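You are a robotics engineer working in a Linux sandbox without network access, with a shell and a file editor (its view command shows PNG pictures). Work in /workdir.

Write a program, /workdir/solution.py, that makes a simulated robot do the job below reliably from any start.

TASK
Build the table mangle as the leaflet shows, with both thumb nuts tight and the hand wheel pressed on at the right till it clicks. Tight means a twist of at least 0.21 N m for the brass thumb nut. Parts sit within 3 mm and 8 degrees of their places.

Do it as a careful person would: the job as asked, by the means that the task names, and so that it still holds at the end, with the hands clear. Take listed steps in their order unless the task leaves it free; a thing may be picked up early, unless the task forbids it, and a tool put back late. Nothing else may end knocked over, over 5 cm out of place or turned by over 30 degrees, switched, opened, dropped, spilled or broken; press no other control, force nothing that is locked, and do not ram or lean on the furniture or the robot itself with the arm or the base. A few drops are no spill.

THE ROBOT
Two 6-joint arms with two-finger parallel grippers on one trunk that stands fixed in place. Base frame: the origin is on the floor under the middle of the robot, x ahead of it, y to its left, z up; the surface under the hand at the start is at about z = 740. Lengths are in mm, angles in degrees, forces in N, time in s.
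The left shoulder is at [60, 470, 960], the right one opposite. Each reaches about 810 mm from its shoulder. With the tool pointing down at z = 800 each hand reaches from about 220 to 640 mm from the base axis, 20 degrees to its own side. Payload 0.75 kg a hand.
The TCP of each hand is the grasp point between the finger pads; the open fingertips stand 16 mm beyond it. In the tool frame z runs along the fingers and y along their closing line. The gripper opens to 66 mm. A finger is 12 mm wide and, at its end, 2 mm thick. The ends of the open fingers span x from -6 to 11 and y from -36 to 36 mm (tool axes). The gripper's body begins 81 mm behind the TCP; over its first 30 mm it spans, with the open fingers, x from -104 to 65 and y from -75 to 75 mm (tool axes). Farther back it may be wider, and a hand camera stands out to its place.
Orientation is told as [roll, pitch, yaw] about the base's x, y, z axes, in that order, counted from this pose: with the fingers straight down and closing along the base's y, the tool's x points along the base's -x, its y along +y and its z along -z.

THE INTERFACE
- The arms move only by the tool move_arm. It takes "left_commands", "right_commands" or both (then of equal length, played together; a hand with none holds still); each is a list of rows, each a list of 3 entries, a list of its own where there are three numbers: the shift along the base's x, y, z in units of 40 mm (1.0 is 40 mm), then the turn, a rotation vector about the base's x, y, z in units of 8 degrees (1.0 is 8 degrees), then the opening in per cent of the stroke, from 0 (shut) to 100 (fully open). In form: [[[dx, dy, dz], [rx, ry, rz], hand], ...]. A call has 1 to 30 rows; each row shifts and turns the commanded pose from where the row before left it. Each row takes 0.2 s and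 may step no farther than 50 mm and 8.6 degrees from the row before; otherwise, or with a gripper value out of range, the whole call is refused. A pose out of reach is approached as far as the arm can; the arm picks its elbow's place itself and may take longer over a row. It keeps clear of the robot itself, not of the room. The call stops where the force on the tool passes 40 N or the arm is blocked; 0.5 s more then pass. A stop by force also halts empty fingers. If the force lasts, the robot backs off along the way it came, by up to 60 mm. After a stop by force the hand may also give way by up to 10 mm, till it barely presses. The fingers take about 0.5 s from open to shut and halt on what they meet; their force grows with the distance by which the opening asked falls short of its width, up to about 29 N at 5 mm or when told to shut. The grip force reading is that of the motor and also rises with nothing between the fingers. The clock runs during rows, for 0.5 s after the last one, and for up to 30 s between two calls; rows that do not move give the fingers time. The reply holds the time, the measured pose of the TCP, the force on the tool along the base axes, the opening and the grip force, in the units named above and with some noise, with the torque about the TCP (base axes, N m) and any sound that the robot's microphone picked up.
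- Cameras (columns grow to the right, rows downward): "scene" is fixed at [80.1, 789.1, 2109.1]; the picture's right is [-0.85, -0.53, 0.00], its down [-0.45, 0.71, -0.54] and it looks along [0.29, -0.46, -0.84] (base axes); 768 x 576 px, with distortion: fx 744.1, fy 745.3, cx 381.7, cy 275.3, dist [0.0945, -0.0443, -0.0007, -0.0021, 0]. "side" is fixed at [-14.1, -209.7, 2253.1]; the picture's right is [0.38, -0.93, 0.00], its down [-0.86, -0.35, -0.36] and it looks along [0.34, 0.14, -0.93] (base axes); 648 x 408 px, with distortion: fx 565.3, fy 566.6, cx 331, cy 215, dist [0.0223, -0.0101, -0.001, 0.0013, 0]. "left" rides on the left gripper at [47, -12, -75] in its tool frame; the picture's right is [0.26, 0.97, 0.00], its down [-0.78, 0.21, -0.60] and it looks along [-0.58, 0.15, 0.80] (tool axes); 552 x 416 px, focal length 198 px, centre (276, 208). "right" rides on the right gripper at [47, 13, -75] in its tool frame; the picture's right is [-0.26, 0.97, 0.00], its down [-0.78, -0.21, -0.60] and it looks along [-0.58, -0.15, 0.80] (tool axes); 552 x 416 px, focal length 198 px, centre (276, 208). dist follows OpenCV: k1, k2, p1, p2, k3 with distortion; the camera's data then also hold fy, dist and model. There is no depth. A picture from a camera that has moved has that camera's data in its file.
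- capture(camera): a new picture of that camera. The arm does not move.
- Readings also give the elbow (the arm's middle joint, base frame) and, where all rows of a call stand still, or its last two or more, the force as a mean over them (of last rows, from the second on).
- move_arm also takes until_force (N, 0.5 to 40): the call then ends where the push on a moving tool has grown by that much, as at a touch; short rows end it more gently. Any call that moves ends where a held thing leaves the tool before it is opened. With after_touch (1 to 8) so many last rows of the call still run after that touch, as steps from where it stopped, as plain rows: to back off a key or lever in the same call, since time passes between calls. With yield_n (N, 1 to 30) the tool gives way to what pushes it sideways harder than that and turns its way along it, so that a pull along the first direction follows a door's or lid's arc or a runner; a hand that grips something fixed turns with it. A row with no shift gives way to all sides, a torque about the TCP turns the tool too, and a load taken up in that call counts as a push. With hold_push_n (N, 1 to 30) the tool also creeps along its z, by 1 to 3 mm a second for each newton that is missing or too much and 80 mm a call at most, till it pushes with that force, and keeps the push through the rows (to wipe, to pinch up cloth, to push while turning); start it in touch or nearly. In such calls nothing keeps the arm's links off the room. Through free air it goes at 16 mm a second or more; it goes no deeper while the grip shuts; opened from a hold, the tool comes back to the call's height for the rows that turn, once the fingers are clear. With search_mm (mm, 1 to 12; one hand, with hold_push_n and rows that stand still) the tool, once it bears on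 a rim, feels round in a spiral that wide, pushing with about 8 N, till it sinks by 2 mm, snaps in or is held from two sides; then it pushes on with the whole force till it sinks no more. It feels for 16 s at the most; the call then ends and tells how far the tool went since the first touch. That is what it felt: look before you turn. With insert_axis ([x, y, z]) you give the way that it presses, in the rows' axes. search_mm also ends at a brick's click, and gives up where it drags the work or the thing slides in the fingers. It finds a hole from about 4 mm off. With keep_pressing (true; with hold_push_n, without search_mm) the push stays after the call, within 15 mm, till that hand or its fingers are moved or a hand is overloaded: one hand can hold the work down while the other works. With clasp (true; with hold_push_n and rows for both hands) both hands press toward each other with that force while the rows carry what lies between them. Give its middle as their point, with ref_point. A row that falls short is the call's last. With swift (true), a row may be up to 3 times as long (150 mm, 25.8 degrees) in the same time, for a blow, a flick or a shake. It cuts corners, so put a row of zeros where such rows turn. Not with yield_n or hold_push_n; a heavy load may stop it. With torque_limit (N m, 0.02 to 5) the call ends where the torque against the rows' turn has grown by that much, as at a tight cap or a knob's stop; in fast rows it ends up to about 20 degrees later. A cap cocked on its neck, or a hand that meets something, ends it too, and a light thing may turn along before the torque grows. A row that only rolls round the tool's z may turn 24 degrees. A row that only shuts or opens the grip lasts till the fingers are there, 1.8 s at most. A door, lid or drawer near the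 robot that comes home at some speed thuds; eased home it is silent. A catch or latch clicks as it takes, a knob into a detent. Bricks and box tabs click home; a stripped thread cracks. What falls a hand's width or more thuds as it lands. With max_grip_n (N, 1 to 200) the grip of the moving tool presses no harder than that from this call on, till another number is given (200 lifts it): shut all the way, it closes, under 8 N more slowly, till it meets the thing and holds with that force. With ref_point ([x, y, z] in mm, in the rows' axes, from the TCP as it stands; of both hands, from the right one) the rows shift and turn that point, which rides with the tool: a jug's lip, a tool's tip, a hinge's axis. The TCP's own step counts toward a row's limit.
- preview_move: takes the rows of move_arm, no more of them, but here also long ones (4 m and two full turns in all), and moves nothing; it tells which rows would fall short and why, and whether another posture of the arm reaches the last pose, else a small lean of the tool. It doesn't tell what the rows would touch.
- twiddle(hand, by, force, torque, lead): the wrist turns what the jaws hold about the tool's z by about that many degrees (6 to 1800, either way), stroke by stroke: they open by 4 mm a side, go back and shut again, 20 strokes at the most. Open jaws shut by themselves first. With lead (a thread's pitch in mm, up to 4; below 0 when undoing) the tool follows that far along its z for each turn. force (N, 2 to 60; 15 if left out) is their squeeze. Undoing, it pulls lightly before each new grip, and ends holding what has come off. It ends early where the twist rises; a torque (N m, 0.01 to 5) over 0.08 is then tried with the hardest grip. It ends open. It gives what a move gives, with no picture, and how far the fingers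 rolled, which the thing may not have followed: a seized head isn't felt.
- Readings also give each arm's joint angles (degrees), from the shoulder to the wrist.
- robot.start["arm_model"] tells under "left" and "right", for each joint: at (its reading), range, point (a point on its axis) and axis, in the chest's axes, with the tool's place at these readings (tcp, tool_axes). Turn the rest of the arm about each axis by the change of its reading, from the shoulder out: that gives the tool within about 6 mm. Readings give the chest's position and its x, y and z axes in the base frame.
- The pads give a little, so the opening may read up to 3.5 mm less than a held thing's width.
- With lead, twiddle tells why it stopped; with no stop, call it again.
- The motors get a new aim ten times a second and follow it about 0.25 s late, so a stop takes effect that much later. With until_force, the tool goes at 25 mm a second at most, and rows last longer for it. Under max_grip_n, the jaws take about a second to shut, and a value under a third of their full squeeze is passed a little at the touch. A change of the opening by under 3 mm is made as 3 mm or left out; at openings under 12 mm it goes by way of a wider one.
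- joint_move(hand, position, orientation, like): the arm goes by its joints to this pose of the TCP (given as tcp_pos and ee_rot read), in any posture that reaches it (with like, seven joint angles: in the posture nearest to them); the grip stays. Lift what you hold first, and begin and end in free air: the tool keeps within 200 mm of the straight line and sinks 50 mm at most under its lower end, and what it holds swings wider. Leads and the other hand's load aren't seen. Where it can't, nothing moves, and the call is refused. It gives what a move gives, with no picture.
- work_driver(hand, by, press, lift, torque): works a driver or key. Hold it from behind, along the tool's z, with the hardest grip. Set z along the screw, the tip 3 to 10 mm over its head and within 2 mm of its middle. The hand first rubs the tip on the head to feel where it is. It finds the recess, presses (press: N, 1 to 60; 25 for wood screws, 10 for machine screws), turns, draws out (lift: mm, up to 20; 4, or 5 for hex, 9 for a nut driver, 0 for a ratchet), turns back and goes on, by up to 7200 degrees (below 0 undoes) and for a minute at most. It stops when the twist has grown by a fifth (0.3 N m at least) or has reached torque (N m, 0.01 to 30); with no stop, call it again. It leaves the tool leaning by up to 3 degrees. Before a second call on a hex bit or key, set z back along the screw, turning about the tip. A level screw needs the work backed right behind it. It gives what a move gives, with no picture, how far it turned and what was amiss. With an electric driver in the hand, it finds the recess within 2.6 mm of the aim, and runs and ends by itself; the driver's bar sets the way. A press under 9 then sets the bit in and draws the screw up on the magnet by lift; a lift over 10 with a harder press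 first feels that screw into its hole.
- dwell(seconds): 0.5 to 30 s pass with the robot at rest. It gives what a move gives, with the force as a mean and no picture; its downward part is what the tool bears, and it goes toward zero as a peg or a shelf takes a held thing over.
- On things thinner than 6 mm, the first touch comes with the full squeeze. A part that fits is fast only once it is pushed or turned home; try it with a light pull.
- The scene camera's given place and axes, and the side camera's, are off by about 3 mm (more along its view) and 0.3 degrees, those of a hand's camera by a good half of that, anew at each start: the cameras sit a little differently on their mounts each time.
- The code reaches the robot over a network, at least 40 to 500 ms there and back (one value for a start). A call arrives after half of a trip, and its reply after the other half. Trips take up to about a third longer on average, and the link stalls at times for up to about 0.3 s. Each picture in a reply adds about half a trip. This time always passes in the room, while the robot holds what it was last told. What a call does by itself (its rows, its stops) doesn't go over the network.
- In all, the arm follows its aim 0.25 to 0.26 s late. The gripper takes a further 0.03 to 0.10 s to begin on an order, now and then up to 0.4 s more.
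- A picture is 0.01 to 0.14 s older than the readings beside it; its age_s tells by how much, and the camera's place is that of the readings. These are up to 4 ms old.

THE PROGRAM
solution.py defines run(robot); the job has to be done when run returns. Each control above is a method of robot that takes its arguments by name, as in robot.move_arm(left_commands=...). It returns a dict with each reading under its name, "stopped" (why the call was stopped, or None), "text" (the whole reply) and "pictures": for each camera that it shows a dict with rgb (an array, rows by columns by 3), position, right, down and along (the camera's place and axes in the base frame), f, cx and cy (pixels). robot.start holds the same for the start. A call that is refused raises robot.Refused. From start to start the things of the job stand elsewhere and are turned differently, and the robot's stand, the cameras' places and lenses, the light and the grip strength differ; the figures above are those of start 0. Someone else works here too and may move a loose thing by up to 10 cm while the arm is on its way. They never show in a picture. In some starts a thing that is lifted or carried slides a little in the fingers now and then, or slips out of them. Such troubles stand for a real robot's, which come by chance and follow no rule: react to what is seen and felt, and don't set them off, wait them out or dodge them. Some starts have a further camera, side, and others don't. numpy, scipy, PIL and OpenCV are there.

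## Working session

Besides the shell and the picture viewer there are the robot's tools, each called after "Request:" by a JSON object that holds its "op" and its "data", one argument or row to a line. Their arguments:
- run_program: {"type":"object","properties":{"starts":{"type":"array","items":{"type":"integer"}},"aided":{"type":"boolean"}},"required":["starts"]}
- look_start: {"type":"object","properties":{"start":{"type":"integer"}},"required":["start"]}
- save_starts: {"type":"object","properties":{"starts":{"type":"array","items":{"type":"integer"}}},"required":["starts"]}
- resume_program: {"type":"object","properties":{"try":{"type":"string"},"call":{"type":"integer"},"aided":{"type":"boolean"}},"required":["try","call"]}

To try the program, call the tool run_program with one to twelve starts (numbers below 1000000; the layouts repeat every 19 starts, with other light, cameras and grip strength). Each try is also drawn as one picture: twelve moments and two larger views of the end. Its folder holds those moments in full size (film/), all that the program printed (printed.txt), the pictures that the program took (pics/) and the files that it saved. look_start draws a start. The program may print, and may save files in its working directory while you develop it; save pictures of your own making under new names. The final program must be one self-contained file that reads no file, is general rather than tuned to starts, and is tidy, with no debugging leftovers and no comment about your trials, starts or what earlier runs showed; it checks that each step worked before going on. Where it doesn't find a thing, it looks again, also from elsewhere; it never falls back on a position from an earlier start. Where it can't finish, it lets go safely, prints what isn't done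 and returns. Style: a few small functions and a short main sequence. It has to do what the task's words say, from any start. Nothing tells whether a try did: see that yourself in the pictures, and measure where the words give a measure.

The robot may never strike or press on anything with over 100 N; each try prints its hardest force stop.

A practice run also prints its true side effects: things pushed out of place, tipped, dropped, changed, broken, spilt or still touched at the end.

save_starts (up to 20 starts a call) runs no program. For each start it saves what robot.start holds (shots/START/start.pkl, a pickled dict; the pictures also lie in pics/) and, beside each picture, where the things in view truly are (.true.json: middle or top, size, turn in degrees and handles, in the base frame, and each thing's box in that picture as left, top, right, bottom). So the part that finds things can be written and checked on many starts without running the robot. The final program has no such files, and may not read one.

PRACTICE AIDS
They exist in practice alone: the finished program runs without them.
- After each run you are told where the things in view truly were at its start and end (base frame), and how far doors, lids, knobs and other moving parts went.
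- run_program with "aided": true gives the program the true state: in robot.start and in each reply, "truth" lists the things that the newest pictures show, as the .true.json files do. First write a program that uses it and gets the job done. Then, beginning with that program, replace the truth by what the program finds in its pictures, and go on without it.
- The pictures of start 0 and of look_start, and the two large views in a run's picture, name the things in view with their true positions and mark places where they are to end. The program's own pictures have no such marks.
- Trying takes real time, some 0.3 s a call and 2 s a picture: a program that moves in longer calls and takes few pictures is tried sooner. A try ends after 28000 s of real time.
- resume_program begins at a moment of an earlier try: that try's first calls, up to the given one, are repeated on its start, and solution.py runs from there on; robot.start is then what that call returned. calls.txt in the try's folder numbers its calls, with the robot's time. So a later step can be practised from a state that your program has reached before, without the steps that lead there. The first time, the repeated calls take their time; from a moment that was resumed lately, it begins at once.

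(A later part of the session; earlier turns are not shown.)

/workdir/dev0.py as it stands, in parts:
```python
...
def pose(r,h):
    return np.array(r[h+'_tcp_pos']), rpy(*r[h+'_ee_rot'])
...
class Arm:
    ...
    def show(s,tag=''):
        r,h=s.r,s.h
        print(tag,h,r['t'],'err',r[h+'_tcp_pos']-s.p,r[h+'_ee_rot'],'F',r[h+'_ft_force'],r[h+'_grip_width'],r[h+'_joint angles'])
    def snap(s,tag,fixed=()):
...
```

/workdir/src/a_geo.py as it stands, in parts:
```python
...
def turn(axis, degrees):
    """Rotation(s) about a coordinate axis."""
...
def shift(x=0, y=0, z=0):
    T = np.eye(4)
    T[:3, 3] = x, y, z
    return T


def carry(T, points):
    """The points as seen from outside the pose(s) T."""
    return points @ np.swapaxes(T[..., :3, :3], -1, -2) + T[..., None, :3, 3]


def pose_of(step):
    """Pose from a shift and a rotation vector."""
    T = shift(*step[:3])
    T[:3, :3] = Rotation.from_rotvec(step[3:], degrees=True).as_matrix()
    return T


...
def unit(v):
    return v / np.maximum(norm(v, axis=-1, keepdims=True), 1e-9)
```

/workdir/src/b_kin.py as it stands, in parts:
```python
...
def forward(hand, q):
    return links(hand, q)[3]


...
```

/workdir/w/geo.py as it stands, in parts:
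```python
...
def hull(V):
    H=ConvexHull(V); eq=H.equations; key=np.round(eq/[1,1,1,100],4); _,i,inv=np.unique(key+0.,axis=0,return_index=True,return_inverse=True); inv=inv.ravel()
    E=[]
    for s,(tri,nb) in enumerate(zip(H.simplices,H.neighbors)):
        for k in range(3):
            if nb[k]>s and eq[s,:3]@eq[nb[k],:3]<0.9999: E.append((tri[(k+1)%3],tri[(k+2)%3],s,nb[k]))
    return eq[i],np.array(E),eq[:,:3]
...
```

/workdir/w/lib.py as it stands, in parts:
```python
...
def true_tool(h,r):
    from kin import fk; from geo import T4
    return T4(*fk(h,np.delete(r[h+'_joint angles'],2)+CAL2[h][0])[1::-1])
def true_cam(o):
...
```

```bash
cd /workdir; cat > src/c_shape.py <<'EOF'
# ---------------------------------------------------------------- shapes


def box(x0, x1, y0, y1, z0, z1):
    return np.array(list(itertools.product((x0, x1), (y0, y1), (z0, z1))), float)


def rod(radius, z0, z1, x=0, y=0, tip=None, sides=20):
    """Upright cylinder, or cone that narrows to the radius tip."""
    a = np.linspace(0, 2 * np.pi, sides, endpoint=False)
    ring = np.c_[np.cos(a), np.sin(a), 0 * a] * (1 + 3.3 / sides ** 2)
    return np.vstack([ring * radius + [x, y, z0], ring * (tip or radius) + [x, y, z1]])


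def axle(radius, y0, y1):
    return rod(radius, y0, y1)[:, [0, 2, 1]]


def mirrored(points, axis):
    return [points, points * np.where(np.arange(3) == axis, -1, 1)]


class Shape:
    """Convex solids, each with a colour. A 'hole' only adds its rim to the outline."""

    def __init__(self, **colours):
        solids = [(ConvexHull(p), colour) for colour, group in colours.items() for p in group]
        edges = [(*edge, colour) for hull, colour in solids for edge in self.edges_of(hull)]
        self.points, self.along, self.face_a, self.face_b, self.edge_colour = map(np.array, zip(*edges))
        self.hulls, names = zip(*[s for s in solids if s[1] != 'hole'])
        self.colours = np.array(names + ('',))
        planes = [np.unique(hull.equations.round(4), axis=0) for hull in self.hulls]
        self.planes = np.array([np.resize(p, (max(map(len, planes)), 4)) for p in planes])
        self.plane_counts = [len(p) for p in planes]
        self.low = np.array([hull.min_bound for hull in self.hulls])
        self.high = np.array([hull.max_bound for hull in self.hulls])
        self.corners = box(*np.c_[self.low.min(0), self.high.max(0)].ravel())
        self.middle = self.corners.mean(0)
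        self.radius = norm(self.corners[0] - self.middle)
        self.skins = {}

    @staticmethod
    def edges_of(hull):
        """Samples along the edges: place, direction and the normals of both faces."""
        normals, spacing = hull.equations[:, :3], np.clip(hull.area ** 0.5 / 25, 2, 4)
        for f, (corners, neighbours) in enumerate(zip(hull.simplices, hull.neighbors)):
            for k, g in enumerate(neighbours):
                if g > f and normals[f] @ normals[g] < 0.9999:
                    a, b = hull.points[np.delete(corners, k)]
                    count = max(1, round(norm(b - a) / spacing))
                    for t in (np.arange(count) + 0.5) / count:
                        yield a + t * (b - a), unit(b - a), normals[f], normals[g]

    def skin(self, spacing):
        """Points all over the surface."""
        if spacing not in self.skins:
            cloud = [hull.points for hull in self.hulls] + [self.points[self.edge_colour != 'hole']]
            for a, b, c in (hull.points[t] for hull in self.hulls for t in hull.simplices):
                u, v = np.meshgrid(*[np.linspace(0, 1, int(1.5 * norm(e - a) / spacing) + 2) for e in (b, c)])
                cloud.append(a + np.outer(u[u + v <= 1], b - a) + np.outer(v[u + v <= 1], c - a))
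            cloud = np.vstack(cloud)
            self.skins[spacing] = cloud[np.unique(cloud // spacing, axis=0, return_index=True)[1]]
        return self.skins[spacing]

    def gap(self, points, far):
        """Distance of the points from the shape, up to far; negative inside."""
        gap = np.full(len(points), float(far))
        near = np.flatnonzero(((points > self.corners[0] - far) & (points < self.corners[-1] + far)).all(1))
        for planes, count, low, high in zip(self.planes, self.plane_counts, self.low, self.high):
            i = near[((points[near] > low - far) & (points[near] < high + far)).all(1)]
            if len(i):
                gap[i] = np.minimum(gap[i], (points[i] @ planes[:count, :3].T + planes[:count, 3]).max(1))
        return gap

    def cast(self, eye, rays):
        """Where the rays first meet the shape: multiple of the ray, colour and normal."""
        rays = np.where(abs(rays) < 1e-9, 1e-9, rays)
        a, b = (self.low - eye) / rays[:, None], (self.high - eye) / rays[:, None]
        ray, solid = np.nonzero(np.maximum(np.minimum(a, b).max(2), 0) < np.maximum(a, b).min(2))
        planes = self.planes[solid]
        slope = np.einsum('npk,nk->np', planes[..., :3], rays[ray]) + 1e-12
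        t = -(planes[..., :3] @ eye + planes[..., 3]) / slope
        entries = np.where(slope < 0, t, -np.inf)
        entry = entries.max(1, initial=-np.inf)
        hit = np.flatnonzero((entry > 0) & (entry < np.where(slope > 0, t, np.inf).min(1, initial=np.inf)))
        hit = hit[np.argsort(-entry[hit])]
        depth, which, normal = np.full(len(rays), np.inf), np.full(len(rays), -1), np.zeros_like(rays)
        depth[ray[hit]], which[ray[hit]] = entry[hit], solid[hit]
        normal[ray[hit]] = planes[hit, entries[hit].argmax(1), :3]
        return depth, self.colours[which], normal


class Body:
    """A shape at a pose."""

    def __init__(self, shape, pose=None):
        self.shape, self.pose = shape, pose

    def middle(self):
        return carry(self.pose, self.shape.middle[None])[0]

    def cast(self, eye, rays):
        return self.shape.cast(carry(inv(self.pose), eye[None])[0], rays @ self.pose[:3, :3])


def gaps(shape, poses, bodies, spacing=5, far=20):
    """Least distance, up to far, between the shape at each of the poses and the bodies."""
    least = np.full(len(poses), float(far))
    for body in bodies:
        T = inv(body.pose) @ poses
        corners = carry(T, shape.corners)
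        near = np.flatnonzero(((corners.max(1) > body.shape.corners[0] - far)
                               & (corners.min(1) < body.shape.corners[-1] + far)).all(1))
        if len(near):
            points = carry(T[near], shape.skin(spacing)).reshape(-1, 3)
            least[near] = np.minimum(least[near], body.shape.gap(points, far).reshape(len(near), -1).min(1))
    return least
EOF
cat > src/d_models.py <<'EOF'
# ---------------------------------------------------------------- the robot and the things

# A finger's y counts outward from its pad.
FINGER = Shape(hand=[np.vstack([box(-2.5, 8, 0, 2.5, 16, 16), box(-6, 11.5, 1, 8, 0, 0),
                                box(-22, 19, 4.5, 23, -40, -40)]),
                     box(-25, 22, 5, 27, -74, -40), axle(13, 5, 26) + [18, 0, -52]])
PALM = {hand: Shape(hand=[box(-26, 26, -76, 76, -105, -73), box(-39, 39, -45, 45, -140, -73),
                          box(38, 66, 12 * s - 12, 12 * s + 12, -96, -72),
                          box(-113, -39, -28, 28, -140, -95), box(-38, 38, -38, 38, -235, -140)])
        for hand, s in SIDE.items()}
UPPER_LINK = Shape(hand=[box(-45, 45, -50, 50, -40, 340), box(0, 100, -50, 50, 260, 340)])
FORE_LINK = Shape(hand=[box(-38, 38, -42, 42, -40, 320)])
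PLATFORM = Body(Shape(hand=[box(-300, 185, -700, 700, 0, 840)]), np.eye(4))
TABLE = Shape(table=[box(-330, 600, -900, 900, -100, 0)])


def finger_poses(tool, width):
    return [tool @ shift(y=width / 2), tool @ np.diag([1., -1, 1, 1]) @ shift(y=width / 2)]


def slotted(half, z_notch, top):
    """An H-shaped piece that slides on the posts: a core between two flanges."""
    notch = [] if z_notch == top else [piece for y0, y1, x in ((-9.3, 9.3, half), (9.3, 12.5, 18), (-12.5, -9.3, 18))
                                       for piece in mirrored(box(6, x, y0, y1, z_notch, top), X)]
    return [box(-half, half, -9.3, 9.3, 0, z_notch), *mirrored(box(-18, 18, 9.3, 12.5, 0, z_notch), Y), *notch]


def upright():
    return [box(-26, 26, 87.6, 102.5, 9, 47.4), box(-63.3, -26, 87.6, 102.5, 9, 64.4),
            *mirrored(box(13, 26, 87.6, 102.5, 47.4, 164), X)]


# The frame's origin lies on the table, midway between the slots; y runs along the rollers.
FRAME = Shape(green=[box(-69.6, 48.6, -124.5, 124.5, 0, 9), *[p for s in upright() for p in mirrored(s, Y)]],
              steel=[*mirrored(rod(3.8, 64.4, 80, -52, 95.2, 2.5), Y),
                     rod(2.5, 164, 188.3, -19.1, 95), rod(2.5, 164, 188.3, 19.1, -95)])
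LEAFLET = Shape(white=[carry(turn(Y, 33), box(0, 3, -214, 214, 0, 317))])
BEARING = Shape(wood=slotted(11, 15, 27))
BLOCK = Shape(black=slotted(11, 17, 17), steel=[rod(3.5, 17, 29, tip=2.5)])
BUFFER = Shape(red=[rod(11, 0, 24)], hole=[rod(4.5, 0, 24)])
NUT = Shape(brass=[rod(7, 0, 7), rod(13.7, 7, 17)], hole=[rod(3, 0, 17)])
GREY_ROLLER = Shape(grey=[axle(20, -80, 80)], steel=[axle(5, -149, 103)])
CREAM_ROLLER = Shape(cream=[axle(20, -80, 80)], brass=[*mirrored(axle(16, 80, 85), Y), *mirrored(axle(11, 85, 103), Y)])
BAR = Shape(green=[box(-28, 28, -112, 112, 0, 10), box(-7, 7, -42, 42, 10, 26)],
            hole=[rod(4.5, 0, 10, -19, 95), rod(4.5, 0, 10, 19, -95)])
BOARD = Shape(wood=[box(-21, 21, -110, 110, 0, 12)], hole=mirrored(rod(5, 0, 12, 0, 95), Y))
PAN = Shape(steel=[box(-26, 26, -81, 81, 0, 1),
                   *mirrored(np.vstack([box(25, 26, -81, 81, 0, 0), box(27.5, 29, -84, 84, 24, 24)]), X),
                   *mirrored(np.vstack([box(-26, 26, 80, 81, 0, 0), box(-29, 29, 82.5, 84, 24, 24)]), Y)])
RIM = np.vstack([carry(turn(Z, a), box(37.3, 46.3, 0, 0, 0, 9)) for a in (0, 22.5)])
WHEEL = Shape(red=[rod(11, 0, 34), *carry(turn(Z, np.arange(16) * 22.5), RIM),
                   *carry(turn(Z, np.arange(4) * 90 + 45), box(10, 38, -2.5, 2.5, 2, 7))],
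              wood=[rod(5, 9, 34, 41)])
REST = Shape(wood=[box(-65, 65, -70, 70, 0, 7)])
EOF
cat > src/e_vision.py <<'EOF'
# ---------------------------------------------------------------- seeing

# Colours beside the table's: centre and spread of log(R/G), log(B/G) and log(G).
COLOURS = {'green': ((-0.85, -0.1, -1.0), (0.4, 0.3, 0.8)),
           'red': ((1.2, 0.0, -1.6), (0.5, 0.4, 0.8)),
           'wood': ((0.35, -0.55, -0.9), (0.18, 0.3, 0.7)),
           'brass': ((0.3, -1.5, -0.6), (0.3, 0.7, 0.9)),
           'black': ((-0.08, 0.22, -1.4), (0.12, 0.2, 0.7)),
           'grey': ((-0.15, 0.28, -0.9), (0.1, 0.15, 0.6)),
           'white': ((-0.03, 0.17, 0.0), (0.05, 0.08, 0.3))}


def sample(image, pixels):
    """Interpolated values at an array of pixel rows."""
    return cv2.remap(image, pixels.astype(np.float32), None, cv2.INTER_LINEAR, borderMode=cv2.BORDER_REPLICATE)


class View:
    """A hand camera's picture, with the camera's pose and the fingers before it."""

    def __init__(self, picture, arm):
        self.hand, self.q, self.width = arm.hand, arm.q, arm.width
        self.rgb = np.float32(picture['rgb'])
        self.focal, self.centre = picture['f'], np.array([picture['cx'], picture['cy']])
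        self.as_read = shift(*picture['position'])
        axes = np.transpose([picture[k] for k in ('right', 'down', 'along')])
        self.as_read[:3, :3] = Rotation.from_matrix(axes).as_matrix()
        self.aim(arm.errors)
        self.tones, self.shares = None, {}

    def aim(self, errors):
        """Sets the pose from the readings and the arm's errors: six joint offsets, then the camera mount's."""
        self.in_tool = inv(forward(self.hand, self.q)) @ self.as_read @ pose_of(errors[6:])
        self.pose = forward(self.hand, self.q + errors[:6]) @ self.in_tool

    def tool(self):
        return self.pose @ inv(self.in_tool)

    def eye(self):
        return self.pose[:3, 3]

    def pixels(self, points):
        local = carry(inv(self.pose), points)
        return self.focal * local[..., :2] / np.maximum(local[..., 2:], 1e-3) + self.centre

    def rays(self, pixels):
        """Rays of unit depth through the pixels."""
        return np.c_[(pixels - self.centre) / self.focal, np.ones(len(pixels))] @ self.pose[:3, :3].T

    def shows(self, points, others=()):
        """Which points lie in the picture, hidden neither by the hand nor by other bodies."""
        pixels = self.pixels(points)
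        seen = (pixels > 4).all(1) & (pixels < 2 * self.centre - [5, 28]).all(1)
        for body in [Body(FINGER, T) for T in finger_poses(self.tool(), self.width)] + list(others):
            i = np.flatnonzero(seen)
            rays, to = points[i] - self.eye(), body.middle() - self.eye()
            i = i[norm(np.cross(unit(rays), to), axis=1) < body.shape.radius]
            if len(i):
                seen[i] = body.cast(self.eye(), points[i] - self.eye())[0] > 0.995
        return seen

    def balance(self, table, usual):
        """Takes the table's colour in this picture as the measure for all colours."""
        spots = carry(table, np.array(list(itertools.product(range(-220, 160, 8), range(-450, 450, 8), [0]))))
        logs = np.log(cv2.GaussianBlur(self.rgb, (0, 0), 0.6) + 6)
        tones = np.dstack([logs[..., 0] - logs[..., 1], logs[..., 2] - logs[..., 1], logs[..., 1]])
        found = sample(tones, np.vstack([self.pixels(spots[self.shows(spots)]), self.centre])[None])[0]
        found = found[found[:, 2] > np.percentile(found[:, 2], 90) - 0.4]
        level = np.median(found, axis=0) if len(found) > 100 else np.zeros(3)
        if usual is not None:
            level = np.r_[usual[:2], level[2] if abs(level - usual)[:2].max() < 0.05 and len(found) > 100 else usual[2]]
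        self.tones = np.float32(tones - level)
        return level

    def share(self, colour):
        """How much each pixel looks like the colour, from 0 to 1."""
        if colour not in self.shares:
            centre, spread = np.float32(COLOURS[colour])
            self.shares[colour] = 1 / (1 + (((self.tones - centre) / spread) ** 2).sum(2) ** 3 / 8)
        return self.shares[colour]


def outline(view, body, others, reach):
    """Edge samples that the view should show: model points, pixels, outward normals, inner colours."""
    shape, eye = body.shape, view.eye()
    sight = carry(inv(body.pose), eye[None]) - shape.points
    a, b = (sight * shape.face_a).sum(1) > 0, (sight * shape.face_b).sum(1) > 0
    i = np.flatnonzero((a != b) | (a & b & ((shape.face_a * shape.face_b).sum(1) < 0.85)))
    points = carry(body.pose, shape.points[i])
    depth = (points - eye) @ view.pose[:3, 2]
    keep = (depth > 20) & (body.cast(eye, points - eye)[0] > 1 - 0.4 / norm(points - eye, axis=1))
    i, points, depth = i[keep], points[keep], depth[keep, None]
    pixels = view.pixels(points)
    normals = unit(view.pixels(points + shape.along[i] @ body.pose[:3, :3].T * 0.1) - pixels)[:, ::-1] * [1, -1]
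    (t1, c1, n1), (t2, c2, n2) = (body.cast(eye, view.rays(pixels + s * normals)) for s in (1.2, -1.2))
    keep = (c1 != c2) | ((c1 != '') & ((n1 * n2).sum(1) < 0.85)) | (shape.edge_colour[i] == 'hole')
    normals[t1 < t2] *= -1
    inner = np.where(c1 == c2, '', np.where(t1 < t2, c1, c2))
    for s in (-min(reach, 3) - 1, 0, 2):
        keep[keep] = view.shows((eye + depth * view.rays(pixels + s * normals))[keep], others)
    return shape.points[i[keep]], pixels[keep], normals[keep], inner[keep]


def find_edges(view, pixels, normals, inner, reach):
    """Distance along each normal to the edge in the picture, and whether there is one.

    Far-reaching searches go by the colour inside, near ones by any change."""
    steps = np.arange(-reach - 1, reach + 1.01, 0.5)
    lines = pixels[:, None] + steps[:, None] * normals[:, None]
    profile = np.sqrt(sample(view.rgb, lines))
    strength = norm(profile[:, 2:] - profile[:, :-2], axis=2)
    if reach > 3:
        strength[inner == ''] = 0
        for colour in set(inner) & set(COLOURS):
            share = sample(view.share(colour), lines[inner == colour])
            strength[inner == colour] = 4 * (share[:, :-2] - share[:, 2:])
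    steps = steps[1:-1]
    best = np.clip((strength * np.exp(-0.5 * (steps / reach) ** 2)).argmax(1), 1, len(steps) - 2)
    a, b, c = (strength[np.arange(len(best)), best + k] for k in (-1, 0, 1))
    offset = steps[best] + 0.25 * np.clip((a - c) / np.minimum(a - 2 * b + c, -1e-6), -2, 2)
    return offset, (b >= a) & (b >= c) & (b > 0.4)


class Fit:
    """Moves a body so that its edges meet those in the views.

    doubt tells how far it may be off in shift and turn, along the axes of the pose pivot."""

    def __init__(self, body, views, others, doubt, reaches=(3, 2, 2), pivot=None):
        self.pivot = body.pose @ shift(*body.shape.middle) if pivot is None else pivot
        self.body, self.step = Body(body.shape, body.pose), np.zeros(6)
        self.prior = self.weight = np.diag(1 / np.maximum(doubt, 1e-3) ** 2)
        self.expected, self.score = 0, 0
        for reach in reaches:
            matches = [m for m in (self.match(view, others, reach) for view in views) if m]
            for _ in range(3):
                self.improve(matches, reach)
                self.body.pose = self.pivot @ pose_of(self.step) @ inv(self.pivot) @ body.pose
            self.expected = sum(m[4] for m in matches)
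            self.met = sum((abs(self.misses(*m[:4])) < 1).sum() for m in matches)
            self.score = self.met / (self.expected + 10)
        self.pose = self.body.pose

    def match(self, view, others, reach):
        points, pixels, normals, inner = outline(view, self.body, others, reach)
        if len(points) > 5:
            offset, found = find_edges(view, pixels, normals, inner, reach)
            return view, points[found], normals[found], (pixels + offset[:, None] * normals)[found], len(points)

    def misses(self, view, points, normals, targets):
        return ((targets - view.pixels(carry(self.body.pose, points))) * normals).sum(1)

    def improve(self, matches, reach):
        """One robust Gauss-Newton step."""
        self.weight, pull = self.prior.copy(), -self.prior @ self.step
        for view, points, normals, targets, count in matches:
            miss, world = self.misses(view, points, normals, targets), carry(self.body.pose, points)
            local = carry(inv(view.pose), world)
            slope = np.c_[normals, -(normals * local[:, :2]).sum(1) / local[:, 2]] * view.focal / local[:, 2:]
            slope = slope @ view.pose[:3, :3].T @ self.pivot[:3, :3]
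            J = np.c_[slope, np.radians(np.cross(carry(inv(self.pivot), world) - self.step[:3], slope))]
            w = 1 / (1 + (miss / (0.3 * reach)) ** 2) / (0.3 * reach) ** 2 / max(1, count / 40)
            self.weight += J.T @ (J * w[:, None])
            pull += J.T @ (miss * w)
        self.step = self.step + np.linalg.solve(self.weight, pull)
EOF
cat > w/P.py <<'EOF'
"dev helpers on top of the production modules"
import glob,pickle,json,time,sys,os,types
for f in sorted(glob.glob('/workdir/src/[a-z]_*.py')): exec(compile(open(f).read(),f,'exec'))
np.set_printoptions(precision=2,suppress=True,linewidth=200)
def load(p): return pickle.load(open(p,'rb'))
CAL2={'left':np.array([.44,.11,-.03,.39,-1.43,1.1,-.4,-.68,2.12,0,0,0]),'right':np.array([.13,.46,-.39,-1.88,1.25,3.38,-.1,.83,-2.99,-.1,.19,.16])}
def mkview(pic,r,h,err=None):
    return View(pic,types.SimpleNamespace(hand=h,q=np.delete(r[h+'_joint angles'],2),width=r[h+'_grip_width'],errors=np.zeros(12) if err is None else err))
def old(k,run='005'):
    o=load(f'/workdir/runs/{run}_start2/{k}.pkl'); return mkview(o['pic'],o['r'],o['hand'],CAL2[o['hand']])
def draw(view,bodies,others=(),size=420,pad=14,roi=None,gamma=.75,text='',dots=True):
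    U=[outline(view,b,[o for o in others if o is not b],0)[1] for b in bodies]; A=np.vstack(U)
    if roi is None and len(A)==0: roi=(0,0,552,416)
    if roi is None:
        c=(A.min(0)+A.max(0))/2; w=(A.max(0)-A.min(0)).max()/2+pad; roi=(*np.maximum(c-w,0).astype(int),*(c+w).astype(int))
    x0,y0,x1,y1=roi; im=(255*(np.float32(view.rgb[y0:y1,x0:x1,::-1])/255)**gamma).astype(np.uint8); s=size/max(im.shape[:2])
    im=cv2.resize(im,None,fx=s,fy=s,interpolation=cv2.INTER_CUBIC)
    for u in A if dots else []: cv2.circle(im,tuple(int(v) for v in np.round(((u-[x0,y0]+.5)*s-.5)*16)),int(min(18,6+3*s)),(255,0,255),-1,cv2.LINE_AA,4)
    im=cv2.rotate(im,cv2.ROTATE_180); cv2.putText(im,text,(4,14),0,.5,(0,255,255),1); return im
def tile(ims,out='/workdir/w/c.png',cols=4):
    H=max(i.shape[0] for i in ims); W=max(i.shape[1] for i in ims)
    ims=[cv2.copyMakeBorder(i,0,H-i.shape[0],0,W-i.shape[1],0) for i in ims]
    while len(ims)%cols: ims.append(ims[0]*0)
    cv2.imwrite(out,np.vstack([np.hstack(ims[i:i+cols]) for i in range(0,len(ims),cols)]))
def xyz(T): return np.r_[T[:3,3],Rotation.from_matrix(T[:3,:3]).as_euler('xyz',degrees=True)]
SH={'drip pan':PAN,'wooden bearing':BEARING,'pressure block':BLOCK,'rubber buffer':BUFFER,'grey roller':GREY_ROLLER,'cream roller':CREAM_ROLLER,'top bar':BAR,'feed board':BOARD,'brass thumb nut':NUT,'hand wheel':WHEEL}
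def true_body(t):
    "lying parts only"
    S=SH[t['name']]; yaw=t['yaw']+90
    if 'roller' in t['name']: yaw=(t['yaw']+90)%180-90
    return Body(S,shift(*t['centre'])@turn(Z,yaw)@shift(*-S.middle))
EOF
cat > /tmp/t1.py <<'EOF'
exec(open('/workdir/w/P.py').read())
tr=json.load(open('shots/2/pics/000_scene.true.json'))['things']; B=[true_body(t) for t in tr]; F=Body(FRAME,shift(592,94.4,740)@turn(Z,-.4))
V={k:old(k) for k in 'r12 r13 r14 r15 r16 r17 l8 l9 l10 l12 l13 l14 l15'.split()}
for v in V.values(): print(v.balance(F.pose,None))
ims=[]
for n,ks in [(0,'r14 r12'),(1,'l10'),(2,'l8'),(3,'r15'),(7,'l13 l14'),(8,'l13'),(9,'l12'),(10,'l12'),(11,'r12'),(13,'r13')]:
    for k in ks.split():
        t=time.time(); f=Fit(B[n],[V[k]],[F]+B[:n]+B[n+1:],(3,3,1,.1,.1,5),(3,3,2,2)); print(tr[n]['name'],k,f.step,round(f.score,2),f.expected,round(time.time()-t,2)); ims.append(draw(V[k],[f.body],text=k))
tile(ims)
EOF
python /tmp/t1.py
```

```text
[ 0.13 -0.22  5.24]
[ 0.12 -0.2   5.13]
[ 0.12 -0.2   5.16]
[ 0.12 -0.2   5.28]
[ 0.14 -0.25  5.05]
[ 0.11 -0.19  5.36]
[ 0.02 -0.16  5.35]
[ 0.03 -0.17  5.26]
[ 0.01 -0.14  5.39]
[ 0.03 -0.18  5.19]
[ 0.03 -0.18  5.27]
[ 0.05 -0.19  5.13]
[ 0.03 -0.17  5.27]
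drip pan r14 [ 0.81 -2.64 -0.51 -0.   -0.01 -0.34] 0.46 286 0.03
drip pan r12 [-1.24 -0.77 -0.67  0.01  0.   -0.39] 0.49 151 0.02
wooden bearing l10 [ 1.89  0.15 -0.31 -0.    0.   -0.59] 0.42 262 0.03
pressure block l8 [-0.51 -0.93 -0.18  0.   -0.    4.35] 0.3 168 0.02
rubber buffer r15 [-0.19  1.26 -0.12 -0.    0.    0.17] 0.18 102 0.02
grey roller l13 [-0.06  0.39  0.94  0.   -0.   -0.42] 0.23 144 0.02
grey roller l14 [-0.35 -0.41  0.4   0.   -0.   -0.03] 0.25 183 0.02
cream roller l13 [ 1.88  0.61 -0.03 -0.   -0.   -0.92] 0.21 119 0.03
top bar l12 [ 1.33 -1.47 -0.64 -0.01  0.01 -0.14] 0.67 259 0.03
feed board l12 [ 2.04 -0.02  2.57 -0.   -0.02 -0.74] 0.45 102 0.02
brass thumb nut r12 [ 0.08 -0.79 -0.04 -0.   -0.    0.25] 0.22 88 0.01
hand wheel r13 [-0.72 -0.21  0.22 -0.   -0.    0.17] 0.21 650 0.06
```

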